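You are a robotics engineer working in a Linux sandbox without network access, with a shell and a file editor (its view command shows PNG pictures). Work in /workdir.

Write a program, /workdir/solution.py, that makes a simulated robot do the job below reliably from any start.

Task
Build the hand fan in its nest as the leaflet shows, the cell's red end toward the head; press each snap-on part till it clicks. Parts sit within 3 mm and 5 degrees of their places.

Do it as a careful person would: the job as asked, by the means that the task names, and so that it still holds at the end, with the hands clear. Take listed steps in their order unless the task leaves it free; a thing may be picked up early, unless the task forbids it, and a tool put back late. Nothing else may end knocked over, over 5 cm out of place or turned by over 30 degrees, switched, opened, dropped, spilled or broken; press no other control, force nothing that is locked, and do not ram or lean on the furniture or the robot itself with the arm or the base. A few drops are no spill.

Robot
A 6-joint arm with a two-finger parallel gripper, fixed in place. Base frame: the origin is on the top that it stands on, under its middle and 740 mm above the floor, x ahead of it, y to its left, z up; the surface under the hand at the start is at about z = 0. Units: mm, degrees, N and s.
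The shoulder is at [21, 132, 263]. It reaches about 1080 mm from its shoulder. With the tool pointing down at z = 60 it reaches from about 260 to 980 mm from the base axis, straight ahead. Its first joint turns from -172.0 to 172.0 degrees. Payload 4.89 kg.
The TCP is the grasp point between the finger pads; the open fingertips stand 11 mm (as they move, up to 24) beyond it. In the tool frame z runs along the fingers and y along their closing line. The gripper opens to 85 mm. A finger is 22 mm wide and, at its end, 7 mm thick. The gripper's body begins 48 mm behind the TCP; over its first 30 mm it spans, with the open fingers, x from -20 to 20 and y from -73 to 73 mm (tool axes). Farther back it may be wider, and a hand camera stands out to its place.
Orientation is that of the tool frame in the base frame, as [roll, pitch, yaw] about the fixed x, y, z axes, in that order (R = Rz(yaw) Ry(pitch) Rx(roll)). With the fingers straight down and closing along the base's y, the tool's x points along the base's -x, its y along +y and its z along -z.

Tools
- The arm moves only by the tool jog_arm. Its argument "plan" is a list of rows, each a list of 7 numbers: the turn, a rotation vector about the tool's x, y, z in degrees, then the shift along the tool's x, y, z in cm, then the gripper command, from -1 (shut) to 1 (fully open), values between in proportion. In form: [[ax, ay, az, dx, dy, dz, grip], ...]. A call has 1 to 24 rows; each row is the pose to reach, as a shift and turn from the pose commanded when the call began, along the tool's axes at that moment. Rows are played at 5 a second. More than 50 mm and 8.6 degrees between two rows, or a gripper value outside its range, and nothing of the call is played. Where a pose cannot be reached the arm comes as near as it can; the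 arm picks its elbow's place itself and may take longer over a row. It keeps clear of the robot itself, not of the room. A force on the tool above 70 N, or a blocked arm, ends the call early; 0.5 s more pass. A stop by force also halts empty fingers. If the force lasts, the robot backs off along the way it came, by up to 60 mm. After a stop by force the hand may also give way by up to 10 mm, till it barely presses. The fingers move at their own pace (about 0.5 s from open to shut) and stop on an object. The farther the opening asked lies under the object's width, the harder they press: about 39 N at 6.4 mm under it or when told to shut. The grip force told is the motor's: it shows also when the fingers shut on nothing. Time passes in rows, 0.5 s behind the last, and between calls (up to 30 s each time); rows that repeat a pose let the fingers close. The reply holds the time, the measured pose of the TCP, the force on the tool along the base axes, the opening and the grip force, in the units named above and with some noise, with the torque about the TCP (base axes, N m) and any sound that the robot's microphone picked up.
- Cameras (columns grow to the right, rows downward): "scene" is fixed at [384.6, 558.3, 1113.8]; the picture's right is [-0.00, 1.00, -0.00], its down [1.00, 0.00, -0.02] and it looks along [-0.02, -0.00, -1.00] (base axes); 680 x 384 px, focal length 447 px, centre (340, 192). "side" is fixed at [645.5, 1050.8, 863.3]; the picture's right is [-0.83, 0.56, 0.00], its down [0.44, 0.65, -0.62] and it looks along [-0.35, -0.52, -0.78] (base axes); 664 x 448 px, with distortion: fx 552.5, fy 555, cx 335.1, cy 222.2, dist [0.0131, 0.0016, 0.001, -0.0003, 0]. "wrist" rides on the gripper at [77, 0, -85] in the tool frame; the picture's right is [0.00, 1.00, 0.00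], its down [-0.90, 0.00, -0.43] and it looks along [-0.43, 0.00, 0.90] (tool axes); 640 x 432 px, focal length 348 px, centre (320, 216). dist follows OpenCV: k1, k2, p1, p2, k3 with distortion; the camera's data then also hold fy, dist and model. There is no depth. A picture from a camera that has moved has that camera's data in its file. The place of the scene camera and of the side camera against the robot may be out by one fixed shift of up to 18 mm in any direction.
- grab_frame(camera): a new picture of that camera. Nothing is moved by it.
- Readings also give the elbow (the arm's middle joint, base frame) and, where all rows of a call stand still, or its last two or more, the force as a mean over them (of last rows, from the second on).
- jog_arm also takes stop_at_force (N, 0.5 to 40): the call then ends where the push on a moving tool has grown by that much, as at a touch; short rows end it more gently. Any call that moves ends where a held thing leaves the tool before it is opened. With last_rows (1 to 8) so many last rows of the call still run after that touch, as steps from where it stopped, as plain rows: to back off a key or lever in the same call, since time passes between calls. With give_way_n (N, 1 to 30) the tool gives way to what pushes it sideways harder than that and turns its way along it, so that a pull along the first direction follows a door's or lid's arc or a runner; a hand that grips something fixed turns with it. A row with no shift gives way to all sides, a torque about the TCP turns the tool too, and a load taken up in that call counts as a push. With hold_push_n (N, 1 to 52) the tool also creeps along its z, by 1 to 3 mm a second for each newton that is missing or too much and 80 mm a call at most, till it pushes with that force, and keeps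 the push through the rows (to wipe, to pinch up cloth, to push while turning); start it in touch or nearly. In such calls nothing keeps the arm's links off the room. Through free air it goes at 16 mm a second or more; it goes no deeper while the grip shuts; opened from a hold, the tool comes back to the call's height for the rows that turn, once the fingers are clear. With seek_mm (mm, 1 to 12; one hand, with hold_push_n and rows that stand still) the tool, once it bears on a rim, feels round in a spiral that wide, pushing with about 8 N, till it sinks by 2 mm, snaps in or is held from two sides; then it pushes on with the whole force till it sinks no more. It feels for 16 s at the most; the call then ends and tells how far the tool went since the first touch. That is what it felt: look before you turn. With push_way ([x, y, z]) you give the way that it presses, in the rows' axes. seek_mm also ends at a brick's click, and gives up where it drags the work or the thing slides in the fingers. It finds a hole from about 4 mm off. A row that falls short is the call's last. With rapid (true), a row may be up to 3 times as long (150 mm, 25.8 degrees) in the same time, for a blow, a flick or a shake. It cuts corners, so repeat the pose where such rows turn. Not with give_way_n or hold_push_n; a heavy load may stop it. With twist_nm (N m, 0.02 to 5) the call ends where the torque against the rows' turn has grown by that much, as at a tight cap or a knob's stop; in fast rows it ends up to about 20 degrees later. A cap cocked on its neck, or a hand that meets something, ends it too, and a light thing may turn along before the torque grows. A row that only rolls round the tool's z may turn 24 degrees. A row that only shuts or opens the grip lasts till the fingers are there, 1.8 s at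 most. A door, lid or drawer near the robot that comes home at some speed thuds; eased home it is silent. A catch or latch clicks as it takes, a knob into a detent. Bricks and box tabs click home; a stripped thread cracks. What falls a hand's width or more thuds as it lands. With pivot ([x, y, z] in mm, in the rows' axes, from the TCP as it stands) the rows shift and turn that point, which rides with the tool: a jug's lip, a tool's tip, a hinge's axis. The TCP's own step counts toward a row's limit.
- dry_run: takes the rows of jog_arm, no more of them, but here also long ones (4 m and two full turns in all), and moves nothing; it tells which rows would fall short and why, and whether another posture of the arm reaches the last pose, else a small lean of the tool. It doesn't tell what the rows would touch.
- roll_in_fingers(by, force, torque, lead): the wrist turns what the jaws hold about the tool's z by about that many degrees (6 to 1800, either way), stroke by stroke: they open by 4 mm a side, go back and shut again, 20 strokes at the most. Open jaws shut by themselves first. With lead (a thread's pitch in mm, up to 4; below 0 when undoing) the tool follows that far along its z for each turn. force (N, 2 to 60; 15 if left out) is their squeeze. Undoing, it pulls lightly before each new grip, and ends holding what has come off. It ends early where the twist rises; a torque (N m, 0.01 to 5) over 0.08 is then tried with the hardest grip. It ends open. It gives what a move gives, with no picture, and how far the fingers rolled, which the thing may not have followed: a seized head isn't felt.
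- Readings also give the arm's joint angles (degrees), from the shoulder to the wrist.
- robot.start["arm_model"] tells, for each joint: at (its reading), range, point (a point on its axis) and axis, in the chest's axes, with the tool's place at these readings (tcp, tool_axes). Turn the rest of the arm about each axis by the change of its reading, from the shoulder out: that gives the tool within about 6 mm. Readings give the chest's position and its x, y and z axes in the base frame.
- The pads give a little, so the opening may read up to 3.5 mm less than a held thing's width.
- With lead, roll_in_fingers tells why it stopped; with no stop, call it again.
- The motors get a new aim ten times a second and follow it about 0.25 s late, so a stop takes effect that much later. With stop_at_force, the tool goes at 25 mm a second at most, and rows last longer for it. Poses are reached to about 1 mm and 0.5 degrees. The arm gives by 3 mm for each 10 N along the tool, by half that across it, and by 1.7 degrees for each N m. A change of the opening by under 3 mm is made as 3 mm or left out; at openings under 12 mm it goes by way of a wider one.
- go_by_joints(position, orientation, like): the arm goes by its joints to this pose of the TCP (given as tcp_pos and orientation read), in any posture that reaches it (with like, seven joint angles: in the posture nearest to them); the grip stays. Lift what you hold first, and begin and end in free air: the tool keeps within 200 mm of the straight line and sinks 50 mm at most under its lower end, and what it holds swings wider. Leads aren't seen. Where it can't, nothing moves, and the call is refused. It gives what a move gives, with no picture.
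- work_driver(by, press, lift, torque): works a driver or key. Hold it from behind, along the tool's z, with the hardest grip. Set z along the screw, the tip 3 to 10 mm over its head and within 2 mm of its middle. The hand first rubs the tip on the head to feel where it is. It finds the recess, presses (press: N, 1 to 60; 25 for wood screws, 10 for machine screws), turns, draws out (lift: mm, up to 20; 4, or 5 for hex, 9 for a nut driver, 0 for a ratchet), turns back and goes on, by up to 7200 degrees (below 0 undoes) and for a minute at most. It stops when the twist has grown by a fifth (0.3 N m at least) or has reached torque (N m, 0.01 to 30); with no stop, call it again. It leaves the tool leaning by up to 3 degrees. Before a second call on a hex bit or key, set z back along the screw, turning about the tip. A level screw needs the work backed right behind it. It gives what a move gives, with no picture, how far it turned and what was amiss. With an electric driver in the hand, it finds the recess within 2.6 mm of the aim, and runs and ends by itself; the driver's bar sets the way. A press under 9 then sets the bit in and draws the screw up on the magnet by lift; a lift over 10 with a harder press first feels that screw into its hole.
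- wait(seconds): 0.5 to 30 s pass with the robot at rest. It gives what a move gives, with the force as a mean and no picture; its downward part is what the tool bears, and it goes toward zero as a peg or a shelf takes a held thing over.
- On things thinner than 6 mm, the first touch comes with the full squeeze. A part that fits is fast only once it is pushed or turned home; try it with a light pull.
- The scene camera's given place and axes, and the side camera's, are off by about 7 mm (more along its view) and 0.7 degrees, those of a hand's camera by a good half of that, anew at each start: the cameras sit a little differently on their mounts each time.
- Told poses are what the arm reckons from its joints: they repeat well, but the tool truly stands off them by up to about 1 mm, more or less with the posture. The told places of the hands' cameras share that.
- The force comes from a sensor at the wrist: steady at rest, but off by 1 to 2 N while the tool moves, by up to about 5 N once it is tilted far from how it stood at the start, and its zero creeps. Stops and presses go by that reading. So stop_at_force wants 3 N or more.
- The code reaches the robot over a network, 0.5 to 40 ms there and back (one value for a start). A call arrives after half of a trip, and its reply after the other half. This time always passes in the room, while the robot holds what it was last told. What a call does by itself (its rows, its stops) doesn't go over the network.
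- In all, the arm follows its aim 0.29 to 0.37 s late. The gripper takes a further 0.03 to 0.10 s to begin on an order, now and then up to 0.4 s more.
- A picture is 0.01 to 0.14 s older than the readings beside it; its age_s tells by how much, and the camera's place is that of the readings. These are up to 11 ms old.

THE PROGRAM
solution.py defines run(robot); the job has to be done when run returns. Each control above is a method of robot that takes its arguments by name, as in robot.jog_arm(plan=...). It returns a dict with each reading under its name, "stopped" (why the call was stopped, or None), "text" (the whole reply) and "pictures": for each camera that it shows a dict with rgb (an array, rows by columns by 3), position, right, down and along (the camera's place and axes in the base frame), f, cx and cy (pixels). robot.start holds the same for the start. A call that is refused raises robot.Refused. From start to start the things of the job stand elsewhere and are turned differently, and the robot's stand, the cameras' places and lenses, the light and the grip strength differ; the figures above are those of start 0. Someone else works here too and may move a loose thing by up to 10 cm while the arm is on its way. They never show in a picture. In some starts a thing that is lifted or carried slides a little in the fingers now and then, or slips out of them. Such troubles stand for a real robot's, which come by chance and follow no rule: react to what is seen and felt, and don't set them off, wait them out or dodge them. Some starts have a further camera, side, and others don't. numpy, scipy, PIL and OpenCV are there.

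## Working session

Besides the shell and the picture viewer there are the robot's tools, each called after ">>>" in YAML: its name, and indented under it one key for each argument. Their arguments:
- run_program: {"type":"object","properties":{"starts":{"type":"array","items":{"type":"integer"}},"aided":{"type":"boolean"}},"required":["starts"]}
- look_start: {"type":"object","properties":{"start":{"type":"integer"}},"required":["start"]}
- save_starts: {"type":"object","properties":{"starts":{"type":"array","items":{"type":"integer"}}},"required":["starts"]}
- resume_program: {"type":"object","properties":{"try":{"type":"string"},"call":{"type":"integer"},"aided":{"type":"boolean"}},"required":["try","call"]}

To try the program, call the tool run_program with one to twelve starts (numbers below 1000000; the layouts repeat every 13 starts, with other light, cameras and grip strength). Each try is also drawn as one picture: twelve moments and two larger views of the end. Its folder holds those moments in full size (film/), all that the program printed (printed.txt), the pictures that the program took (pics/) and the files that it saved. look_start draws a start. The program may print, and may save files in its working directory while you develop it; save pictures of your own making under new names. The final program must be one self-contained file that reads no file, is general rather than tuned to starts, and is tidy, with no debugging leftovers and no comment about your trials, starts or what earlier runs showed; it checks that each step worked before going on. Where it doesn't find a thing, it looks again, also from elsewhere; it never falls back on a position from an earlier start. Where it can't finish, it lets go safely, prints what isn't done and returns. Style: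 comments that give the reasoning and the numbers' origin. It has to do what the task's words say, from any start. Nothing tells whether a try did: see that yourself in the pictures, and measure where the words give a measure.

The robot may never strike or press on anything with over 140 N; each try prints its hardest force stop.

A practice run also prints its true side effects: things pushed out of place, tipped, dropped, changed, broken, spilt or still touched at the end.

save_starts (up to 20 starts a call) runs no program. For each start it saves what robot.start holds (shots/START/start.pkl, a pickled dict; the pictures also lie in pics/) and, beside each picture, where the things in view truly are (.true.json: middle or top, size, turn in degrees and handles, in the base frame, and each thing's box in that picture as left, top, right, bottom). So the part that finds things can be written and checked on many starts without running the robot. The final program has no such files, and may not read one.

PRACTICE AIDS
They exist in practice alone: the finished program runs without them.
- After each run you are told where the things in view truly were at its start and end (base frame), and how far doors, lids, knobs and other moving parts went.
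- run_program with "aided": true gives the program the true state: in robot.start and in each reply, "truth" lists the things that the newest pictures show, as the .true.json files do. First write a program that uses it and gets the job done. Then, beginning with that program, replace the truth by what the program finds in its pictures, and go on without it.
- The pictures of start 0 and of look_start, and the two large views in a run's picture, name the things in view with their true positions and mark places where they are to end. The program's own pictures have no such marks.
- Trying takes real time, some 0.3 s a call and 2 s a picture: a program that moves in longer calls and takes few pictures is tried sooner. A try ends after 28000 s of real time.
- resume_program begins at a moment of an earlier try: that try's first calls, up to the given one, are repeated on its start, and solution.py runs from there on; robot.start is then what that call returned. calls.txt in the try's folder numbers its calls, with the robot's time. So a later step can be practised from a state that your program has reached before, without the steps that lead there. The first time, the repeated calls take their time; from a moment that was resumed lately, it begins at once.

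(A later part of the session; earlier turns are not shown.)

```bash
cd /workdir && cat src/h_job.py
```

```text
def gaze(place, yaw, height):
    """The upright tool pose that puts the camera this high over a place, in the finger-free part of its picture."""
    return flat(place, yaw) @ shift(0.27 * height - CAMERA[0, 3], 0, height + CAMERA[2, 3]) @ DOWN


class Surveyor:
    """Takes the hand camera about and keeps the room's list of things up to date."""

    def __init__(self, robot):
        self.robot, self.arm = robot, Arm(robot)
        self.room = Room(self.arm.linkage)
        self.mount = np.eye(4)
        self.loose = list(LOOKS)  # the things that lie about
        self.looks = dict(LOOKS)  # how each of them lies now
        self.lost = {}  # name: where a thing was when it went missing
        self.stations = []  # the tool poses from which the nest is watched,
        self.earlier = {}  # and the views from there after the last step that worked, by the station's number

    def look(self):
        picture = self.robot.grab_frame(camera='wrist')['pictures']['wrist']
        return View(picture, self.mount, at(self.arm.pose), self.arm.gap)

    def hand(self):
        return hand_points(round(max(self.arm.gap, self.arm.opening)))

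    def pace(self):
        return 1

    def reach(self, T, onward=(), via=()):
        """Goes to T, by way of via if it can, if the robot can get there and on through the onward poses."""
        hand, here, linkage = self.hand(), self.arm.goal, self.arm.linkage
        for stops in ([here, *via, T], [here, T], [here, linkage.at_ease(here), linkage.at_ease(T), T]):
            rows = all(map(linkage.solve, stops)) and self.room.route(stops, hand, self.pace())
            if rows and self.arm.accepts([*rows, *onward]):
                self.arm.follow(rows)
                return True
        return False

    def go(self, *targets, via=lambda T: ()):
        """Goes to the first of the poses that the robot can get to, and gives its number."""
        for number, T in enumerate(targets):
            if self.reach(T, via=via(T)):
                return number
        raise Trouble('no way leads there')

    def view_from(self, place, yaws, height):
        hand, relief = self.hand(), self.room.relief(20)
        self.go(*[T for T in (gaze(place, yaw, height) for yaw in yaws) if self.room.fits(T, hand, relief)])
        return self.look()

    def views_round(self, place, yaw, height):
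        """Yields views of a place from one side after the other, as far as the arm gets there."""
        self.arm.opening = WIDEST
        for side in (180, 90, 270, 0):
            with contextlib.suppress(Trouble):
                yield self.view_from(place, yaw + side + np.array([0, 20, -20]), height)

    def watch_nest(self):
        self.arm.opening = WIDEST
        views = {number: self.look() for number, T in self.stations if self.reach(T)}
        self.stations.reverse()  # the next round begins where this one ended
        return views

    def find_nest(self):
        # With the camera 420 mm up, the fingers pass over all things, of which the leaflet is the highest.
        self.arm.move(flat(at(self.arm.goal), bearing(self.arm.goal[:3, 0]), 335) @ DOWN)
        pictures, origin = self.robot.start['pictures'], self.arm.linkage.origin
        for aside in (-30, 30, 0, None):
            for N in (N for name in ('scene', 'wrist') for N in nest_candidates(View(pictures[name]))[:2]):
                self.room.things['nest'] = NEST, N
                view = self.view_from(at(N), bearing(N[:3, 0]) + np.array([180, 160, 200, 135, 225]), 420)
                N = search([view], NEST, [N @ turn(Z, d) for d in range(-6, 7, 2)], lattice(50, 1.5))[0]
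                N, support = refine([view], NEST, N, (5, 5, 4, 0, 0, 3))
                if support > 0.4:
                    self.room.things['nest'] = NEST, flat(at(N), bearing(N[:3, 0]))
                    return view
                del self.room.things['nest']
            if aside is not None:
                # The arm may be hiding the nest. The scene camera hangs over the bench, so there is room near it.
                angle = bearing(pictures['scene']['position'] - origin) + aside
                self.go(gaze(origin + 500 * heading(angle), angle + 180, 420))
                pictures = {name: self.robot.grab_frame(camera=name)['pictures'][name] for name in ('scene', 'wrist')}
        raise Trouble('the nest is not to be seen')

    def find_leaflet(self, view):
        guesses = [self.room['nest'] @ shift(110, y) @ turn(Z, yaw) for y in range(-210, 211, 70)
                   for yaw in range(-12, 13)]
        L, support = refine([view], LEAFLET, search([view], LEAFLET, guesses, lattice(70, 2))[0], (5, 5, 0, 0, 0, 3))
        self.room.things['leaflet'] = LEAFLET, L

    def calibrate(self, first):
        """Finds how the hand camera truly sits: only then do views of the nest from all sides agree."""
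        N = self.room['nest']
        views = [first, *self.views_round(apply(N, (-50, 0, 0)), bearing(N[:3, 0]), 200)]
        guesses = [shift(z=z) @ N for z in range(-18, 19, 3)]
        seen = [refine([view], NEST, search([view], NEST, guesses, lattice(24, 1))[0], (5, 5, 5, 0.5, 0.5, 3), (5, 3, 2))[0]
                for view in views]
        # The camera's told place is off by some 4 mm and 0.5 degrees.
        N, support = refine(views, NEST, N, (5, 5, 0, 0, 0, 3), (2, 3, 2, 1.5), None, (4, 4, 7, 0.5, 0.5, 0.5), seen)
        if support < 0.6:
            raise Trouble('the views of the nest do not agree')
        self.room.things['nest'] = NEST, N
        self.mount = inv(first.told) @ first.camera
        self.earlier = dict(enumerate(views[1:]))
        self.stations = sorted(((number, view.hand) for number, view in self.earlier.items()),
                               key=lambda station: self.arm.linkage.solve(station[1])[0][5])
        return views

    def overviews(self, height):
        """Pictures that between them show all of the bench in front of the leaflet, as far as the arm reaches."""
        N, linkage = self.room['nest'], self.arm.linkage
        places = apply(N, list(itertools.product(range(-430, 140, 40), range(-500, 501, 40), [0])))
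        radii = norm((places - linkage.origin)[:, :2], axis=1)
        places = places[(radii > 130) & (radii < 1050)]
        hand, relief = self.hand(), self.room.relief(20)
        stations = [gaze(place, yaw, height) for place in places[::3] for yaw in range(0, 360, 45)]
        stations = [T for T in stations if norm((at(T) - linkage.origin)[:2]) > 370 and linkage.margin(T) > 5
                    and self.room.fits(T, hand, relief)]
        # The fingers leave the picture free down to a little under its middle; a border keeps whole parts inside.
        lens = View(self.robot.start['pictures']['wrist'])
        pixels = np.array([lens.project(places, T @ CAMERA) for T in stations])
        shows = lens.inside(pixels, 35) & (pixels[..., 1] < lens.centre[1] + 0.13 * lens.focal[1])
        views, unseen = [], np.ones(len(places), bool)
        while (shows & unseen).sum(1).max() > 4:
            travel = [norm(at(T) - at(self.arm.goal)) + 2 * apart(T, self.arm.goal)[1] for T in stations]
            best = np.argsort(np.divide(travel, 60) - (shows & unseen).sum(1) - 99 * (shows & unseen).any(1))[:12]
            unseen &= ~shows[best[self.go(*(stations[k] for k in best))]]
            views.append(self.look())
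        return views

    def lookalikes(self, name):
        """The bodies of the known things whose colour could be taken for this thing's."""
        alike = [other for other, look in LOOKS.items() if other in ('shell', 'cell') or look.colour == LOOKS[name].colour]
        return self.room.bodies(['leaflet', 'nest', 'fan', *alike])

    def patches(self, name, views):
        """Scores and level poses of the best four patches on the bench that have about the thing's colour and size."""
        look, found = LOOKS[name], []
        for score, F in views and candidates(mosaic(views, look.colour, look.height, self.lookalikes(name)), look):
            x, y, _ = apply(inv(self.room['nest']), at(F))
            if -480 < x < 250 and abs(y) < 620:
                found.append((score, shift(z=self.room.floor(at(F)) * (look.tumble > 90)) @ F))
        return found[:4]

    def enter(self, name, T, look=None):
        self.looks[name] = look or LOOKS[name]
        self.room.things[name] = LOOKS[name].shape, T
        self.lost.pop(name, None)

    def lose(self, name):
        self.lost[name] = at(self.room.things.pop(name)[1]) * (1, 1, 0)

    def find_all(self, names, views):
        """Looks for things that lie as they usually do, the larger ones first."""
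        for name in names:
            self.room.things.pop(name, None)
        for name in names:
            fits = [(score, *identify(views, LOOKS[name], F)) for score, F in self.patches(name, views)]
            score, T, support = max(fits, key=lambda fit: fit[0] * fit[2], default=(0, None, 0))
            if score * support > 0.2:
                self.enter(name, T)

    def survey(self):
        view = self.find_nest()
        self.find_leaflet(view)
        views = self.calibrate(view)
        self.find_leaflet(view)
        self.find_all(self.loose, views + self.overviews(360))

    def check_neighbours(self, place, views):
        """Measures the things round a place anew: a falling part may have knocked them, and the fingers pass close."""
        for name in self.loose:
            if name in self.room.things and norm(LOOKS[name].shape.placed(self.room[name])[0] - place, axis=1).min() < 70:
                look = self.looks[name]
                T, support = measure(best_views(views, look.shape, self.room[name]), look, self.room[name], 12, 12)
                if support > 0.5:
                    self.enter(name, T, look)

    def on_bench(self, name, views):
        """Yields fits for the patches in the views, each made from three sides close by."""
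        look = LOOKS[name]
        anchor = look.shape.middle if look.patch is None else look.patch.mean(0)
        for _, F in self.patches(name, views)[:3]:
            place = apply(F @ look.lying, anchor)
            yaw, height = bearing(place - self.arm.linkage.origin), 160 + look.shape.radius
            close = list(itertools.islice(self.views_round(place, yaw, height), 3))
            if close:
                self.check_neighbours(place, close)
                masks = [view.colours[look.colour] * ~view.silhouette(self.lookalikes(name)) for view in close]
                yield measure_fallen(close, masks, look, place + lattice(21, 3, 9), anchor)

    def in_nest(self, name):
        """Yields a fit for what is new on the nest and the fan. Pale on pale, a part shows only as a change."""
        views = {number: view for number, view in self.watch_nest().items() if number in self.earlier}
        masks = [view.changes(self.earlier[number]) for number, view in views.items()]
        for view, mask in zip(views.values(), masks):
            view.keep(mask > 0.3)
        places = apply(self.room['nest'], list(itertools.product(range(-195, 70, 3), range(-75, 76, 3), range(10, 75, 3))))
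        if views:
            yield measure_fallen(list(views.values()), masks, LOOKS[name], places, LOOKS[name].shape.middle)

    def sightings(self, name):
        """Yields fits for a missing thing: from around its last place, then from all over the bench."""
        place = self.lost.get(name)
        if place is not None:
            beside = self.room.beside_nest(place)
            if beside < 15:
                yield from self.in_nest(name)
            views = self.views_round(place, bearing(place - self.arm.linkage.origin), 330)
            yield from self.on_bench(name, list(itertools.islice(views, 3)))
            if 15 <= beside < 200:
                yield from self.in_nest(name)
        for height in (330, 260):
            views = self.overviews(height)
            self.find_all([other for other in self.loose if other != name and self.looks[other] is LOOKS[other]], views)
            yield from self.on_bench(name, views)

    def locate(self, name):
        """Makes sure that the room has the thing, and notes how it lies."""
        if name in self.room.things:
            return
        look, fits = LOOKS[name], [(None, 0)]
        for fit in self.sightings(name):
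            fits.append(fit)
            # Right fits show half of their edges or more, false ones up to 0.4.
            if fit[1] > 0.45:
                break
        T, support = max(fits, key=lambda fit: fit[1])
        if support < 0.38:
            raise Missing(f'the {name} is nowhere to be seen')
        F = T @ inv(look.lying)
        level = flat(at(F), bearing(F[:3, 0]), self.room.floor(at(F)) * (look.tumble > 0))
        distance, angle = apart(F, level)
        if distance < 3 and angle < 8:
            self.enter(name, level @ look.lying)
        else:
            lying = inv(flat(apply(T, look.shape.middle), 0)) @ T
            self.enter(name, T, look._replace(colour=None, period=360, lying=lying, play=(0.5, 1, 1)))

    def fallen(self, name):
        return self.looks[name].colour is None

    def stands(self, name):
        """Whether this is the board, standing in the holder's slot."""
        return self.looks[name] is STANDING_BOARD

    def sight(self, name, view, radius, swivel):
        """Measures a loose thing anew from close by."""
        look, T = self.looks[name], self.room[name]
        if self.stands(name):
            # It leans in the slot by a few degrees.
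            H = self.sight('holder', view, radius, 3)
            foot = min((H @ slot for slot in SLOTS), key=lambda foot: apart(foot, T)[1])
            T = search([view], look.shape, [foot @ turn(Y, pitch) for pitch in range(-8, 9, 2)], lattice(0, 1))[0]
            T, support = refine([view], look.shape, T, (0.2, 2, 0.1, 0, 5, 2), (4, 3, 2, 1.5))
        else:
            if name == 'holder' and 'cell' in self.room.things:
                view.hide(*self.room.things['cell'])
            T, support = measure([view], look, T, radius, swivel)
            if name in ('board', 'cover') and not self.fallen(name):
                # From far above, their two ends look much the same.
                other, better = measure([view], look, end_for_end(look, T), 4, 3)
                if better > max(0.6, support + 0.1):
                    self.enter(name, other)
                    raise Trouble(f'the {name} lies the other way round')
        if support < 0.3 if self.fallen(name) else support < 0.4 or view.tint(coloured(look, T), look.colour) < 0.3:
            self.lose(name)
            raise Trouble(f'the {name} is no longer where it was seen')
        self.enter(name, T, look)
        return T
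```

```bash
cd /workdir && cat src/i_hand.py
```

```text
# ---------------------------------------------------------------- picking up and setting down

Grip = collections.namedtuple('Grip', 'tool width')  # the tool's pose in the part's frame, and what the pads hold


def grip_at(x, tips, width, yaw, lean=0, lying=shift()):
    """Fingers at the place x of a part, their ends at the height tips, leaning toward the camera's side."""
    # The more the 22 mm wide fingers lean, the nearer to their lower corner the place has to be for them to cover it.
    corner = np.clip(lean / 3.5, -11, 11)
    tips += (11 - abs(corner)) * abs(np.sin(np.radians(lean)))
    tool = shift(x, 0, tips) @ turn(Z, yaw) @ turn(Y, lean) @ shift(-corner, 0, reach_of_tips(width)) @ DOWN
    return Grip(inv(lying) @ tool, width)


def upright_grips(name):
    """The grips with which a part can be fitted, best first: the camera sees most when it looks toward the head."""
    x, tips, width = PARTS[name][:3]
    if name == 'shell':
        return [grip_at(x + along, tips + up, width, yaw, lean)
                for yaw in (0, 180) for lean in (0, 8, -8) for up in (0, 4) for along in (0, 15, -20)]
    return [grip_at(x, tips, width, yaw) for yaw in ((180, 0) if LOOKS[name].period == 360 else range(0, 360, 15))]


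def pinch_grips(name, T):
    """Grips for moving a part that has any pose T; first those from its upper side, for they can set it upright."""
    look, ranked = LOOKS[name], []
    solids = [faces(body) for body in look.shape.bodies]
    # Leaning, the hand reaches farther; to one side of the part, the fingers get past a neighbour.
    stances = [(lean, 0) for lean in range(-60, 51, 10)] + [(0, -7.5), (0, 7.5)]
    for P, width in PINCHES[name]:
        across = (T @ P)[:3, 1]
        if abs(across[2]) > 0.5:
            continue
        ahead = unit(np.cross(across, Z))
        F = inv(T) @ pose(at(T @ P), np.c_[ahead, across, np.cross(ahead, across)])
        hand = hand_points(min(WIDEST, round(width + 10)))
        for depth, yaw, (lean, aside) in itertools.product((6, 3.5, 1.5), (0, 180), stances):
            tool = F @ grip_at(aside, -depth, width, yaw, lean).tool
            # On their way down, neither the fingers nor the palm may meet the part itself.
            points = np.vstack([apply(tool, hand) + height * T[2, :3] for height in (0, 6, 12, 18)])
            points = points[norm(points - look.shape.middle, axis=1) < look.shape.radius + 2]
            if not any(((points @ planes[:, :3].T + planes[:, 3]).max(1) < 1).any() for planes in solids):
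                rank = max(slope(-(look.lying @ tool)[:3, 2]), 20) + 0.3 * abs(lean) + 2 * abs(aside)
                ranked.append((rank + 60 * abs(across[2]) + 40 / depth + width / 4, Grip(tool, width)))
    return [grip for _, grip in sorted(ranked, key=lambda item: item[0])]


def postures(name, held, width):
    """Poses over a level frame in which to let go of a part that is held askew, best first.

    The hand cannot lean far enough to set every part upright, and need not: a part that is let go with its middle
    over its underside tips onto that. Failing this, it is left on its side, to be taken again.
    """
    look, hand, ranked = LOOKS[name], hand_points(min(WIDEST, round(width + 7))), []
    for lean, roll in itertools.product(range(-70, 46, 5), range(-30, 31, 10)):
        W = turn(Y, lean) @ turn(X, roll) @ DOWN
        corners, middle = apply(W @ held, look.shape.corners), apply(W @ held, look.shape.middle)
        lowest = corners[corners[:, 2].argmin()]
        rise = max(-lowest[2], 0.5 - apply(W, hand)[:, 2].min())
        up = (W @ held @ inv(look.lying))[:3, 2]
        tilt = slope(up)
        rights_itself = tilt < 10 or tilt < 90 and (lowest - middle)[:2] @ unit(up[:2]) > 1
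        rank = middle[2] + rise + 2 * (lowest[2] + rise) + (tilt / 20 if rights_itself else 100 + abs(tilt - 90) / 2)
        ranked.append((rank, shift(-middle[0], -middle[1], rise) @ W @ held))
    return [S for _, S in sorted(ranked, key=lambda item: item[0])[:40:3]]


class Handler(Surveyor):
    def __init__(self, robot):
        super().__init__(robot)
        self.load = None  # the name of the part in the fingers,
        self.held = None  # its pose in the tool frame,
        self.width = None  # its width between the pads,
        self.askew = False  # and whether it had fallen or has slid, so that it has to be set down before it is fitted
        self.failed = []  # tool poses at which the fingers met something or got no hold
        self.doubt = None  # the support under which a part is taken to have slid

    def hand(self):
        load = LOOKS[self.load].shape.placed(self.held) if self.load else []
        if self.load == 'shell':  # should it slide, its head droops
            load += SHELL.placed(self.held @ turn(Y, 17) @ shift(z=-18))
        return np.vstack([super().hand(), *(skin(body, 10) for body in load)])

    def pace(self):
        """Parts are carried at 100 mm a second, so that one that slips out is not flung."""
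        return 0.42 if self.load else 1

    def holding(self):
        """Empty fingers come to the opening asked; a part stops them 10 mm short of it, less what the pads give."""
        return self.arm.gap > self.arm.opening + 3

    def roomy(self, name, grips):
        """Yields the grips for which the robot has room, with the opening to come down with; the roomiest first."""
        T, coarse = self.room[name], self.room.relief(4, [name])
        ease = functools.cache(lambda k: self.room.fits(T @ grips[k].tool, BODY, coarse, 40)
                               and self.arm.linkage.margin(T @ grips[k].tool))
        left = list(range(len(grips)))
        # How often the grip may have failed; the joints' margin; the fingers' distance from other things and the part.
        for failures, (joints, margin, play) in itertools.product((0, 1), ((12, 8, 7), (1, 8, 7), (1, 2, 6), (1, 0.7, 3))):
            fine = self.room.relief(margin, [name], at(T), 4)
            for k in [k for k in left]:
                G, opening = T @ grips[k].tool, min(WIDEST, round(grips[k].width + 2 * play))
                points = apply(G, sweep_points(grips[k].width, opening))
                if ((points[:, 2] >= fine(points)).all() and ease(k) > joints
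                        and sum(np.less(apart(G, other), (4, 15)).all() for other in self.failed) <= failures):
                    left.remove(k)
                    yield *grips[k], opening

    def take(self, name, grips):
        """Picks a part up with the first of the grips that the robot can get to; False if there is none."""
        arm, period, T = self.arm, self.looks[name].period, self.room[name]
        for tool, width, arm.opening in itertools.islice(self.roomy(name, grips), 40):
            if self.reach(shift(z=40) @ T @ tool, [T @ tool]):
                break
        else:
            return False
        G, T = T @ tool, self.sight(name, self.look(), 9, 36 if period < 360 else 12)
        if period < 360:
            tool = inv(T) @ pose(at(T) - at(G @ inv(tool))) @ G  # a round part may have any turn in the hand
        arm.move(shift(z=32) @ T @ tool)
        arm.feel((T @ tool)[2, 3], 4)
        self.failed.append(T @ tool)
        if arm.pose[2, 3] > (T @ tool)[2, 3] + 2:
            self.lose(name)
            raise Trouble(f'the fingers met something over the {name}')
        # The part may have been moved while the hand came down.
        T = self.sight(name, self.look(), 4, 3)
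        miss = six_of(inv(T @ tool) @ arm.pose)
        if norm(miss[:2]) > 3:
            raise Trouble(f'the {name} is not in the middle of the fingers')
        arm.grip(width - 10)
        self.lose(name)
        # The thin shell gives by 5 mm in the grip, the pads by up to 3.5 mm, and a fallen part may turn between them.
        # A wider gap means that something else is held as well.
        if not self.holding() or not -(8 if name == 'shell' or self.fallen(name) else 3.5) < arm.gap - width < 1.5:
            raise Trouble(f'the fingers did not get hold of the {name}')
        self.failed.pop()
        # The pads centre the part between them, but leave it as it was along them.
        self.load, self.held, self.width = name, shift(-miss[0], 0, -miss[2]) @ inv(tool), width
        self.askew = self.fallen(name)
        arm.rise(15)
        return True

    def in_hand(self, view):
        """Measures how the load sits in the fingers."""
        shape, pads = LOOKS[self.load].shape, view.hand @ shift(z=20)
        # The thin shell gives in the grip, and all of it gets narrower.
        squash = np.diag([1, self.arm.gap / self.width if shape is SHELL else 1, 1, 1])
        gripped = view.hand @ self.held @ squash
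        # One picture hardly tells the distance of a small part, so that is taken from where the part was gripped.
        freedom = (3, 1, 2, 1, 3, 2) if shape is SHELL else (1.5, 0.5, 0.15, 0.3, 2 if shape is BOARD else 0.5, 1)
        T, support = refine([view], shape, gripped, freedom, (5, 3, 2, 1.5), pads)
        # For the same reason a slide shows, but cannot be measured well enough to fit the part by. A part that sits as
        # it was gripped shows 0.58 of its edges or more, unless the light is poor: then a fresh grip shows no more.
        self.askew = support < self.doubt or abs(six_of(inv(gripped) @ T)[0]) > 1.5
        if self.askew or not self.holding():
            self.doubt = max(0.3, min(self.doubt, support - 0.05))
            raise Trouble(f'the {self.load} has slid in the fingers')
        self.held = inv(view.hand) @ T @ inv(squash)
        view.hide(shape, T)

    def let_go(self):
        """Opens just enough to free the load, and leaves upward."""
        self.arm.ease()
        self.lost[self.load], self.load = at(self.arm.goal @ self.held) * (1, 1, 0), None
        self.arm.grip(self.width + 7)
        self.arm.rise(35)

    def layings(self):
        """Yields poses of the load on free places of the bench, from one that is near by and little turned on."""
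        look, origin, now = LOOKS[self.load], self.arm.linkage.origin, self.arm.goal
        relief, outline = self.room.relief(25), np.vstack([skin(body, 20) for body in look.shape.bodies])
        for S in postures(self.load, self.held, self.width) if self.askew else [look.lying]:
            for place in self.room.free_places(at(now))[::2]:
                # Turned along with the arm at first, for then the hand leans the same way to the base as now.
                swing = bearing(place - origin) - bearing(at(now) - origin)
                swing += bearing(now[:3, 1]) - bearing((S @ inv(self.held))[:3, 1])
                for T in (flat(place, swing + yaw) @ S for yaw in sorted(range(-150, 181, 30), key=abs)):
                    if (relief(apply(T, outline)) < 0).all():
                        yield T

    def put_aside(self, suits=lambda T: True):
        """Sets the load down on the bench, in a pose that suits."""
        name, arm, touched = self.load, self.arm, []
        hand, relief = hand_points(min(WIDEST, round(self.width + 7))), self.room.relief(25)
        for T in self.layings():
            W = T @ inv(self.held)
            if (all(norm(at(T) - place) > 50 for place in touched) and arm.linkage.margin(W) > 8
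                    and self.room.fits(W, hand, relief, 40) and suits(T) and self.reach(shift(z=28) @ W, [W])):
                arm.feel(W[2, 3] - 10, 2)
                if arm.pose[2, 3] < W[2, 3] + 10 + self.askew * LOOKS[name].shape.radius / 6:
                    self.let_go()
                    if not self.askew:
                        self.enter(name, T)
                    return
                touched.append(at(T))
                arm.rise(20)
        raise Trouble(f'there is no room to set the {name} down')

    def take_suited(self, name, grips):
        """Picks a part up with one of the grips; if it lies too near, too far or hemmed in, only moves it: False."""
        if self.take(name, grips):
            return True
        if self.stands(name) or not self.take(name, pinch_grips(name, self.room[name])):
            self.lose(name)
            raise Trouble(f'the hand cannot get at the {name}')
        relief = self.room.relief(8)
        self.put_aside(lambda T: self.askew or any(
            self.room.fits(T @ tool, hand_points(round(width + 14)), relief, 40) and self.arm.linkage.margin(T @ tool) > 3
            for tool, width in grips))
        return False
```

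```bash
cd /workdir && cat src/j_build.py; cat dev/wrap.py dev/sab.py dev/ls.sh dev/ed.py
```

```text
# ---------------------------------------------------------------- building the fan

HARDEST = 55  # N; snap fits take up to 45 N, and the robot stops itself at 70 N
CATCH = 14  # N; enough to slide a part down a chamfer, and harmless on a rim


class Builder(Handler):
    def placings(self, base, seats, held, width):
        """Those of a part's seats in the base at which the robot has room when it holds the part so."""
        # The grips were chosen to clear the fixtures and what is in them, by less than a relief could tell.
        hand, relief = hand_points(round(width + 7)), self.room.relief(2, [base, 'nest', 'board', 'cell'])
        tools = [self.room[base] @ seat @ inv(held) for seat in seats]
        return [seat for seat, W in zip(seats, tools)
                if self.arm.linkage.margin(W) > 3 and self.room.fits(W, hand, relief, 40)]

    def seats(self, name, held):
        """A part's poses in its base; a round part is turned so that the camera is over the handle if it can be."""
        if LOOKS[name].period == 360:
            return [PARTS[name].seat]
        return [PARTS[name].seat @ turn(Z, yaw - bearing(held[0, :3])) for yaw in (180, 160, 200, 135, 225, 90, 270, 0)]

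    def refit(self, base, views):
        """Measures the holder, the nest, or the fan, which lies level in the nest but has some play in it."""
        if base == 'holder':
            return self.sight(base, views[0], 5, 3)
        shape, T = self.room.things[base]
        # The camera's height is known no better than the tool's, so the height has some freedom in the fit.
        F, support = refine(views, shape, T, (1, 1, 0.4, 0.15, 0.15, 0.7), (5, 3, 2, 1.5))
        if support < 0.3:
            raise Trouble(f'the {base} is not where it should be')
        self.room.things[base] = shape, flat(at(F), bearing(F[:3, 0]), T[2, 3])
        return self.room[base]

    def gate(self, T):
        """A pose beside the nest on the way to T, so that a load is not carried along over the open fan."""
        N = self.room['nest']
        side = apply(inv(N), at(self.arm.goal))[1]
        return [N @ shift(0, np.clip(side, -130, 130)) @ inv(N) @ T] if abs(side) > 60 else []

    def aim(self, base, seats, height):
        """Brings the load this high over a seat. Gives the tool pose that would seat it, from one picture of both."""
        seats = self.placings(base, seats, self.held, self.width)
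        tools = [shift(z=height) @ self.room[base] @ seat @ inv(self.held) for seat in seats]
        seat = seats[self.go(*tools) if base == 'holder' else self.go(*tools, via=self.gate)]
        view = self.look()
        self.in_hand(view)
        return self.refit(base, [view]) @ seat @ inv(self.held)

    def left(self, W):
        """How far the tool still is over W."""
        return self.arm.pose[2, 3] - W[2, 3]

    def press(self, W, limit, slack=2.5, past=2.5):
        """Goes down to W and past it in steps of 1.5 mm, or 5 N, till a click. The limit holds within the slack of W."""
        arm = self.arm
        for _ in range(60):
            if arm.clicked or self.left(W) < -past or arm.push > (limit if self.left(W) < slack else CATCH):
                break
            # The hand gives way to side forces, so that a chamfer can lead the part; while free, it keeps over W.
            x, y, _ = 0.7 * (arm.force / (2 * STIFFNESS) + (at(W) - at(arm.pose)) * (arm.push < 3))
            arm.call([shift(x, y, -1.5) @ arm.goal])
        arm.ease()

    def probe(self, base, W, limit):
        """Presses toward W; where the part catches, it is lifted and tried a little to each side. True once it is in."""
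        arm = self.arm
        rings = [r * heading(a) for r in (0.6, 1.2) for a in (0, 180, 90, 270, 45, 225, 135, 315)]
        for number, offset in enumerate([0 * X] + rings):
            aside = pose(self.room[base][:3, :3] @ offset) @ W
            if number:
                arm.settle(shift(z=self.left(W) + 2.5) @ aside)
            # A snap begins 1 mm over W, and rims catch from 4 mm up. If the part stops between the two wherever
            # it is tried, it sits lower in the fingers than it was taken to.
            slack = 2.5 if number < 5 else 4
            self.press(aside, limit, slack)
            if arm.clicked or self.left(W) < slack:
                return True
        return False

    def stand_board(self):
        """The board lies flat but goes in upright, so it is taken at a slant and stood in the holder's slot."""
        self.locate('holder')
        H = self.room['holder']
        yaws = bearing(at(H) - self.arm.linkage.origin) + np.array([180, 135, 225, 90, 270, 0])
        H, support = identify([self.view_from(at(H), yaws, 200)], LOOKS['holder'], H)
        if support < 0.4:
            self.lose('holder')
            raise Trouble('the holder is no longer where it was seen')
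        self.room.things['holder'] = HOLDER, H
        # The fingers' corners go near the top edge, so that they stay over the slot's posts. To get at the edges of
        # a board that lies on its back they have to brush the bench. On its components it may lie a little rolled.
        T = self.room['board']
        level = flat(apply(T, (0, 0, 10)), bearing(T[:3, 2]), self.room.floor(at(T)))
        lying, tips = (inv(level) @ T, 1) if T[2, 0] > 0 else (BOARD_ON_BACK, -0.5)
        grips = [grip_at(8, tips, 26, 0, lean, lying) for lean in (40, 35)]
        grips = [grip for grip in grips if self.placings('holder', SLOTS, inv(grip.tool), 26)]
        if not grips:
            raise Missing('there is no room to stand the board in the holder')
        if self.take_suited('board', grips):
            self.slot_board()

    def slot_board(self):
        W = self.aim('holder', SLOTS, 16)
        self.arm.settle(shift(z=10.5) @ W)
        if not self.probe('holder', W, 4):
            raise Trouble('the board misses the slot of the holder')
        self.let_go()
        self.enter('board', W @ self.held, STANDING_BOARD)

    def pick(self, name):
        base = 'nest' if name == 'shell' else 'fan'
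        grips = [grip for grip in upright_grips(name)
                 if self.placings(base, self.seats(name, inv(grip.tool)), inv(grip.tool), grip.width)]
        if not grips:
            raise Missing(f'there is no room to fit the {name}')
        return self.take_suited(name, grips)

    def insert(self, name):
        """Lowers the load onto its seat and, if the fingers can follow it there, presses it home."""
        arm, part = self.arm, PARTS[name]
        stroke = part.mouth - part.seat[2, 3]
        W = self.aim('nest' if name == 'shell' else 'fan', self.seats(name, self.held), stroke + 8)
        if name == 'tail':
            # It has to pass the handle's end, 1.5 mm off, before it comes in over the tab.
            outboard = pose(-1.5 * self.room['fan'][:3, 0]) @ W
            arm.settle(shift(z=stroke + 2) @ outboard)
            self.press(outboard, CATCH, past=-15.5)
            arm.call([pose(at(W) - at(outboard)) @ arm.goal])
        else:
            arm.settle(shift(z=stroke + 2) @ W)
        if name in ('shell', 'cell'):
            # The shell only lies in the nest. The fingers meet the shell's walls with the cell 6 mm over its seat.
            self.press(W, 4, 8.5)
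            seated = self.left(W) < (2.5 if name == 'shell' else 8.5)
        else:
            # The board does not snap: it slides down its guides to the shell's floor.
            seated = self.probe('fan', W, CATCH if name == 'board' else HARDEST)
        if not seated:
            raise Trouble(f'the {name} does not go in')
        self.let_go()

    def push_home(self, name):
        """Presses a part that lies on its seat home with the fingertips; on the motor they straddle the shaft."""
        arm, part = self.arm, PARTS[name]
        arm.opening = 8 if name == 'motor' else 0
        tools = [self.room['fan'] @ part.seat @ grip_at(part.x, part.top, arm.opening, yaw).tool for yaw in (180, 0)]
        W = tools[self.go(*(shift(z=15) @ W for W in tools))]
        arm.feel(W[2, 3] - 3)
        self.press(W, HARDEST, 6)
        arm.rise(35)

    def on_seat(self, name):
        """Looks whether a part that was let go or lost over the nest lies on its seat."""
        if name not in self.lost or self.room.beside_nest(self.lost[name]) > 0:
            return False
        look, views = STANDING_BOARD if name == 'board' else LOOKS[name], list(self.watch_nest().values())
        seat = self.refit('nest' if name == 'shell' else 'fan', views) @ PARTS[name].seat
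        # Until it is pressed, the cell lies aslant on its spring contact, its middle 5 mm up.
        rise, slant = (7, 12) if name == 'cell' else (2.5, 3.5)
        guesses = [seat @ shift(z=rise / 2) @ turn(Z, yaw) @ turn(Y, pitch)
                   for yaw in (range(0, 72, 4) if name == 'rotor' else [0]) for pitch in np.linspace(-slant, slant, 7)]
        T = search(views, look.shape, guesses, lattice(2, 1, rise / 2))[0]
        freedom = (2, 2, 2, 2 * (name != 'cell'), 2, 2 * bool(look.period))
        T, support = refine(views, look.shape, T, freedom, (3, 2, 1.5))
        # The task allows 3 mm and 5 degrees.
        error = inv(seat) @ T
        yaw = abs(bearing(error[:3, 0])) * (look.period == 360)
        if (support < 0.5 or norm(error[:2, 3]) > 2 or abs(error[2, 3]) > rise or yaw > 3.5
                or slope(error[:3, 2]) > slant):
            return False
        if name == 'shell':
            self.room.things['fan'] = SHELL, flat(at(T), bearing(T[:3, 0]), NEST_TOP)
        return True

    def recover(self):
        """Gets the hand free after a step has failed."""
        arm = self.arm
        arm.ease()
        if self.load and (arm.clicked or not self.holding()):
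            self.let_go()
        else:
            if not self.load:
                arm.grip(max(arm.opening, arm.gap + 4))
            if arm.pose[2, 3] < 130:
                arm.rise(30)

    def advance(self, name):
        """Does the next thing that the part needs; True once it is fitted."""
        if self.load:
            self.put_aside()
        elif self.arm.clicked:
            return True
        elif self.on_seat(name):
            if not PARTS[name].top:
                return True
            self.push_home(name)
        else:
            self.locate(name)
            T = self.room[name]
            # A board that lies flat can be stood up whichever face is on top.
            if name == 'board' and abs(T[2, 0]) > 0.96 and T[2, 3] < self.room.floor(at(T)) + 10:
                self.stand_board()
            elif self.fallen(name):
                self.take_suited(name, [])
            elif self.pick(name):
                self.insert(name)
        return False

    def install(self, name):
        self.arm.clicked, self.failed, self.doubt = False, [], 0.55
        for _ in range(30):
            try:
                if self.advance(name):
                    break
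            except Trouble as trouble:
                print(f'{name}: {trouble}')
                with contextlib.suppress(Trouble):
                    self.recover()
        else:
            raise Missing(f'the {name} could not be fitted')
        self.loose.remove(name)
        if name != 'shell':
            shape, T = self.room.things['fan']
            self.room.things['fan'] = shape.plus(BOARD_TOP if name == 'board' else LOOKS[name].shape, PARTS[name].seat), T
        with contextlib.suppress(Trouble):
            self.earlier = self.watch_nest()
            self.refit('fan', list(self.earlier.values()))

    def leave(self):
        """Ends with the hand empty and clear; a load that is left over is lowered till it bears."""
        with contextlib.suppress(Trouble):
            if self.load:
                self.put_aside()
        with contextlib.suppress(Trouble):
            if self.load:
                self.arm.feel(0, 3)
                self.let_go()
                self.arm.rise(60)


def run(robot):
    builder, to_do = Builder(robot), list(PARTS)
    try:
        builder.survey()
        while to_do:
            builder.install(to_do[0])
            to_do.pop(0)
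        print('The fan is built.')
    except (Trouble, Missing) as trouble:
        print(f'Stopped: {trouble}. Not fitted: {", ".join(to_do)}.')
    builder.leave()

# ================= dev wrapper
import pickle,time as _time,traceback,sys
np.set_printoptions(suppress=True,precision=2,linewidth=200)
import builtins
_LOG=open('log.txt','w')
def log(*a): builtins.print(*a,file=_LOG,flush=True)
def print(*a): builtins.print(*a); log('>>>',*a)
_D=dict(n=0,job=None,calls=0,truth={},W=None)
def _desc(T): return '%s yaw %.1f tilt %s'%(at(T),bearing(T[:3,0]),six_of(inv(flat(at(T),bearing(T[:3,0])))@T)[3:5])
def _flush(v):
    im=cv2.resize(v.rgb.astype(np.uint8),None,fx=2,fy=2,interpolation=cv2.INTER_CUBIC)
    for s,P in list(v.items.values())[-14:]:
        _,u,n=v.outline(s,P)
        if len(u):
            for p,d in zip(u,v.nearest_edges(u,n,1.5)):
                cv2.circle(im,tuple(np.round(((p+.5)*2-.5)*8).astype(int)),8,(255,0,255) if abs(d)<1 else (255,200,0),-1,cv2.LINE_AA,3)
    cv2.imwrite(v.name+'.jpg',im[:,:,::-1],[1,85])
def _tr(r):
    t=r.get('truth') or []
    return {x['name'].split()[-1].replace('loop','tail'):x for x in (t['things'] if isinstance(t,dict) else t)}
class _Robot:
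    def __init__(s,r): s.r=r; s.start=r.start; s.Refused=r.Refused
    def __getattr__(s,k):
        def f(**kw):
            _D['calls']+=1; r=getattr(s.r,k)(**kw)
            if k=='grab_frame': _D['last']=r
            if k=='dry_run' and 'fall short' in r['text']: log('   dry',r['text'][:150].replace('\n',' '))
            if k=='jog_arm' and (r['stopped'] and 'as was asked' not in r['stopped'] or r.get('heard') not in (None,'snap')): log('   #%d'%_D['calls'],'STOP',r['stopped'],'HEARD',r.get('heard'),'F',r['wrist_force'],'gap',r['finger_gap'],'tcp',r['tcp_pos'])
            return r
        return f
_look0=Surveyor.look
def _look(self):
    v=_look0(self); r=dict(_D['last']); r['finger_gap']=self.arm.gap; r['mount']=self.mount; r['tcp']=self.arm.pose; _D['n']+=1
    f=sys._getframe(1)
    while f.f_code.co_name in('view_from','<listcomp>','<dictcomp>','views_round','watch_nest'): f=f.f_back
    v.name='%03d_%s_%s'%(_D['n'],f.f_code.co_name,_D.get('part','')); v.items={}; r['things']={k:T for k,(s,T) in self.room.things.items()}
    r['load'],r['held'],r['call']=getattr(self,'load',None),getattr(self,'held',None),_D['calls']
    pickle.dump(r,open(v.name+'.pkl','wb')); t=_tr(r); _D['truth'].update(t)
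    if r['load'] in t:
        x=t[r['load']]; log('   truth in hand',apply(inv(v.hand),x['centre']),'yaw %.0f'%((x['yaw']-bearing(v.hand[:3,0]))%360),'tilt',x.get('tilt'))
    return v
Surveyor.look=_look
_refine=refine
def _name(shape):
    return next((k for k,v in globals().items() if v is shape and k.isupper()),'FAN')
def _note(who,views,shape,T,R,s,extra=''):
    log('   fit',who,_name(shape),[getattr(v,'name','')[:3] for v in views],_desc(R),'moved',six_of(inv(T)@R),'sup %.2f'%s,extra)
    for v in views:
        if hasattr(v,'items'): v.items[_name(shape)]=(shape,R); _flush(v)
def refine(views,shape,T,*a,**k):
    R,s=_refine(views,shape,T,*a,**k); who=sys._getframe(1).f_code.co_name
    if who not in ('<listcomp>','<genexpr>','measure','best','measure_fallen') and not (who=='calibrate' and len(views)==1): _note(who,views,shape,T,R,s)
    return R,s
_measure=measure
def measure(views,look,T,*a):
    R,s=_measure(views,look,T,*a); who=sys._getframe(1).f_code.co_name
    if who=='sight': _note(who,views,look.shape,T,R,s,'tint %.2f'%views[0].tint(coloured(look,R),look.colour) if look.colour else '')
    return R,s
def _trace(cls,name,before=None,after=None):
    f=getattr(cls,name)
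    def g(self,*a,**k):
        if before: before(self,*a)
        r=f(self,*a,**k)
        if after: after(self,r,*a)
        return r
    setattr(cls,name,g)
def _inst(self,n):
    _D['part']=n; log('==',n,'call',_D['calls'],'t',self.arm.reading['time'])
    pickle.dump(dict(mount=self.mount,things={k:T for k,(s,T) in self.room.things.items()},loose=self.loose,stations=self.stations,call=_D['calls']),open(f'state_{n}.pk','wb'))
_trace(Builder,'install',_inst)
_trace(Builder,'__init__',None,lambda s,r,*a:_D.update(job=s))
_trace(Builder,'aim',None,lambda s,W,*a:_D.update(W=W))
_trace(Builder,'push_home',lambda s,n:(log('  push_home'),_D.update(W=s.room['fan']@PARTS[n].seat@grip_at(PARTS[n].x,PARTS[n].top,0,180).tool)))
def _press0(s,W,*a): _D['steps']=[]; _D['PW']=W
def _call1(s,r,*a):
    if _D.get('steps') is not None:
        j=_D['job']; R=j.room['fan' if 'fan' in j.room.things else 'nest'][:3,:3]; d=(at(s.pose)-at(_D['W']))@R; F=s.force@R
        _D['steps'].append((F[2],'%.1f(%.1f,%.1f)'%(d[2],d[0],d[1])+('F%.0f,%.0f,%.0f'%(F[2],F[0],F[1]) if F[2]>2.5 else '')))
def _ease0(s):
    S=_D.get('steps')
    if S:
        k=next((i for i,x in enumerate(S) if x[0]>2.5),len(S)); S=[x[1] for x in S[max(0,k-1):]]
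        log('  press',' '.join(S if len(S)<9 else S[:5]+['..']+S[-3:]),'CLICK'*s.clicked,'gap',s.gap)
    _D['steps']=None
def _letgo0(s):
    n=s.load
    if s.arm.clicked and 0:
        s.arm.ease(); v=s.look(); sh=LOOKS[n].shape
        T,a=_refine([v],sh,v.hand@s.held,(1.5,.5,.15,.3,.5,1),(5,3,2,1.5),v.hand@shift(z=20)); v.hide(sh,T)
        S,b=_refine([v],*s.room.things['fan'],(1.5,1.5,.7,.5,.5,1),(5,3,2,1.5)); v.items.update(a=(sh,T),b=(s.room.things['fan'][0],S)); _flush(v)
        log('  BIAS',n,apply(inv(S@PARTS[n].seat),at(T)),'fan moved',six_of(inv(s.room['fan'])@S)[:3],'%.2f %.2f'%(a,b))
_trace(Builder,'press',_press0); _trace(Arm,'call',None,_call1); _trace(Handler,'let_go',_letgo0)
_trace(Arm,'ease',_ease0)
_trace(Surveyor,"check_neighbours",lambda s,*a:_D.update(nb={k:T for k,(_,T) in s.room.things.items()}),lambda s,r,*a:[log("   neighbour",k,six_of(inv(T)@s.room[k])) for k,T in _D["nb"].items() if apart(T,s.room[k])[0]>2])
_trace(Handler,'take',None,lambda s,r,n,g:log('  take',n,r,r and 'lean %.0f w %.0f'%(slope(-s.arm.goal[:3,2]),s.width),'gap',s.arm.gap,'call',_D['calls']))
_trace(Handler,'put_aside',None,lambda s,r,*a:log('  put aside',at(s.arm.goal)))
_trace(Surveyor,'find_all',None,lambda s,r,ns,v:log('  find_all missing',[n for n in ns if n not in s.room.things]))
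_trace(Builder,'on_seat',None,lambda s,r,n:r and log('  on seat',n))
_mf=measure_fallen
def measure_fallen(views,masks,look,*a):
    t=_time.process_time(); T,s=_mf(views,masks,look,*a); C=apply(T,look.shape.corners); n=_name(look.shape).lower(); x=_D['truth'].get(n,{})
    log('  FALLEN',n,[v.name[:3] for v in views],'at',((C.min(0)+C.max(0))/2).round(1),'tilt %.0f'%np.degrees(np.arccos(np.clip(T[2,2],-1,1))),'sup %.2f'%s,'true',x.get('centre'),x.get('tilt'),'%.0fs'%(_time.process_time()-t))
    for v in views: v.items[n]=(look.shape,T); _flush(v)
    return T,s
_run=run
def run(robot):
    t=_time.process_time()
    try: _run(_Robot(robot))
    except Exception: log(traceback.format_exc()); print('CRASH',traceback.format_exc()[-200:])
    j=_D['job']; log('mount',six_of(j.mount),'time',j.arm.reading['time'],'cpu %.0f'%(_time.process_time()-t),'pictures',_D['n'],'calls',_D['calls'])
    pickle.dump(dict(mount=j.mount,things={k:T for k,(s,T) in j.room.things.items()}),open('final.pkl','wb'))

# ---- saboteur (dev only): drops each part once somewhere along a carry
_S=dict(rng=None,done=set())
_follow=Arm.follow
def _sfollow(self,poses):
    j=_D['job']
    if _S['rng'] is None: _S['rng']=np.random.default_rng(int(abs(self.robot.start['pictures']['scene']['position'][0])*1000)+SEED)
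    rng=_S['rng']
    if not(j.load and j.load in VICTIMS and j.load not in _S['done'] and sys._getframe(1).f_code.co_name=='reach' and len(poses)>8 and rng.random()<PROB(j)): return _follow(self,poses)
    _S['done'].add(j.load); k=WHERE(rng,len(poses)); o=self.opening
    _follow(self,poses[:k]); rest=poses[k:k+3]
    if rng.random()<0.5 and j.load!='shell':
        P=shift(z=12)@self.goal@shift(z=20)@turn(Y,rng.uniform(-40,30))@shift(z=-20)
        try: _follow(self,between(self.goal,P)); rest=[P@inv(poses[k-1])@T if 0 else pose(at(T)-at(poses[k-1]))@P for T in rest]
        except Trouble: rest=[self.goal]*3
    self.opening=min(85,j.width+12); self.call(rest); self.opening=o; self.call([self.goal]*2)
    log('  SABOTAGE',j.load,'at',at(self.goal),'in nest frame',apply(inv(j.room['nest']),at(self.goal)))
    raise Trouble('dropped by the saboteur')
Arm.follow=_sfollow
_install=Builder.install
def _sinstall(self,n):
    adv=self.advance; cnt=[0]
    def a(name):
        cnt[0]+=1
        if cnt[0]>16: raise Missing('too many rounds')
        return adv(name)
    self.advance=a
    try: _install(self,n)
    except Missing as e:
        print('GAVE UP',n,e)
        if n=='shell': raise
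        self.leave(); self.loose.remove(n)
    del self.advance
Builder.install=_sinstall
SEED=0; VICTIMS=set(PARTS)
PROB=lambda j: 0.4 if j.load=='board' and not (j.looks['board'] is STANDING_BOARD) else 0.8
WHERE=lambda rng,n: int(rng.integers(2,n-3))
#!/bin/bash
# very short log for recoveries
grep -E "==|FALLEN|>>>|STOP|SABOT|take .* True|put aside|neighbour|press|on seat|find_all|mount|Error" /workdir/runs/$1/log.txt | sed -n "/== ${2:-shell}/,\$p" | sed -E 's/ +/ /g; s/\[ /[/g; s/^ press .* ([-0-9.]+)\([^)]*\)(F[0-9]+)?[-0-9,]* (CLICK)? ?gap.*/ press \1 \2 \3/; s/\[.([0-9]+).[^]]*\] at/\1/; s/ at \[[^]]*\] in nest frame//; s/; the commanded.*//; s/ gap / g/; s/ call [0-9]+$//; /STOP stopped in row .* the held/d; /saboteur/d' | cut -c1-${3:-130} | awk '/^==/{printf "\n%s",$0;next}{printf " |%s",$0}'; echo
def edit(f,*pairs):
    f='/workdir/'+f; s=open(f).read()
    for a,b in pairs:
        if isinstance(a,tuple):
            i=s.index(a[0]); j=s.index(a[1],i) if a[1] else len(s); s=s[:i]+b+s[j:]
        else:
            assert a in s,(f,a[:60]); s=s.replace(a,b)
    open(f,'w').write(s)
```

```bash
cd /workdir && ls runs | tail -8; grep -n -B12 -A8 "#799" runs/038_start20/log.txt | cut -c1-260; sed -n 795,803p runs/038_start20/calls.txt | cut -c1-400; cat dev/fake.py dev/res.py
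```

```text
036_start14
036_start16
036_start17
037_start14
037_start16
037_start17
038_start20
038_start21
158-  take knob True lean 62 w 16 gap 15.2 call 732
159-  put aside [311.17 661.09  63.8 ]
160-  FALLEN knob ['157', '158', '159'] at [300.9 668.9   8.8] tilt 96 sup 0.79 true [301.0, 669.0, 8.0] 84 2s
161-  take knob False False gap 85.1 call 758
162-   fit sight KNOB ['160'] [298.01 670.73   9.47] yaw 147.8 tilt [-132.8     2.68] moved [-0.26 -0.13  1.18 -0.71  0.18 -0.11] sup 0.90 
163-   fit sight KNOB ['161'] [297.89 670.26   9.65] yaw 148.9 tilt [-132.9     3.36] moved [-0.19 -0.45  0.15 -0.42  0.48 -0.15] sup 0.69 
164-  take knob True lean 60 w 16 gap 14.8 call 767
165-  put aside [321.29 676.27  64.5 ]
166-  FALLEN knob ['165', '166', '167'] at [328.3 673.6   5.7] tilt 177 sup 0.79 true [329.0, 673.0, 5.0] 180 2s
167-  take knob False False gap 85.1 call 792
168-   fit sight KNOB ['168'] [328.3  672.45  10.4 ] yaw -152.1 tilt [177.57   0.06] moved [ 0.39 -0.82 -0.11  0.24  0.27  1.44] sup 0.72 
169->>> knob: the fingers met something over the knob
170:   #799 STOP stopped in row 1: the arm was blocked (forearm on something outside); the commanded pose is now the measured one HEARD None F [-2.5, -2.2, -0.9] gap 33.6 tcp [327.4, 657.2, 36.3]
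171-  FALLEN knob ['172', '173', '174'] at [328.4 673.5   6. ] tilt 177 sup 0.82 true [329.0, 673.0, 5.0] 180 2s
172-  take knob False False gap 85.1 call 820
173-   fit sight KNOB ['175'] [329.12 673.39  10.72] yaw -5.7 tilt [-177.97   -0.01] moved [ 0.9  -0.14 -0.05 -0.95 -1.24  5.68] sup 0.79 
174-   fit sight KNOB ['176'] [329.06 673.02  10.58] yaw -8.7 tilt [-179.02    0.  ] moved [-0.02  0.38  0.13 -1.05 -0.77  3.05] sup 0.73 
175-  take knob True lean 62 w 16 gap 15.6 call 829
176-  put aside [345.76 672.51  63.2 ]
177-  FALLEN knob ['180', '181', '182'] at [357.6 671.1   8.9] tilt 92 sup 0.77 true [358.0, 671.0, 8.0] 90 2s
178-  take knob False False gap 85.1 call 855
795 1210.8 s jog_arm
796 1210.8 s grab_frame
797 1211.8 s jog_arm
798 1214.0 s jog_arm
799 1215.7 s jog_arm
800 1215.7 s dry_run
801 1221.2 s jog_arm
802 1222.6 s jog_arm
803 1222.6 s grab_frame
exec(open('/workdir/dev/dv.py').read())
class Fake:
    class Refused(Exception): pass
    def __init__(s,start): s.start=pickle.load(open(f'/workdir/shots/{start}/start.pkl','rb'))
    def dry_run(s,plan): return dict(text='')
def builder(f,start):
    r=pickle.load(open(f,'rb')); b=Builder(Fake(start))
    shapes={**{k:l.shape for k,l in LOOKS.items()},'nest':NEST,'leaflet':LEAFLET,'stand':STAND,'fan':SHELL}
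    b.room.things={k:(shapes[k],T) for k,T in r['things'].items()}; b.r=r; return b

# ---- resume harness
def resumed(robot,state,start):
    s=pickle.load(open(state,'rb')); s0=pickle.load(open(f'/workdir/shots/{start}/start.pkl','rb'))
    r=_Robot(robot); now=dict(robot.start)
    r.start={**s0,**{k:v for k,v in now.items() if k not in('pictures','arm_model')}}
    b=Builder(r); b.mount=s['mount']; b.loose=list(s['loose'])
    shapes={**{k:l.shape for k,l in LOOKS.items()},'nest':NEST,'leaflet':LEAFLET,'stand':STAND}
    fan=SHELL
    for n,p in PARTS.items():
        if n!='shell' and n not in b.loose: fan=fan.plus(BOARD_TOP if n=='board' else LOOKS[n].shape,p.seat)
    shapes['fan']=fan
    b.room.things={k:(shapes[k],T) for k,T in s['things'].items()}
    b.stations=s['stations']; b.earlier=b.watch_nest()
    return b
```

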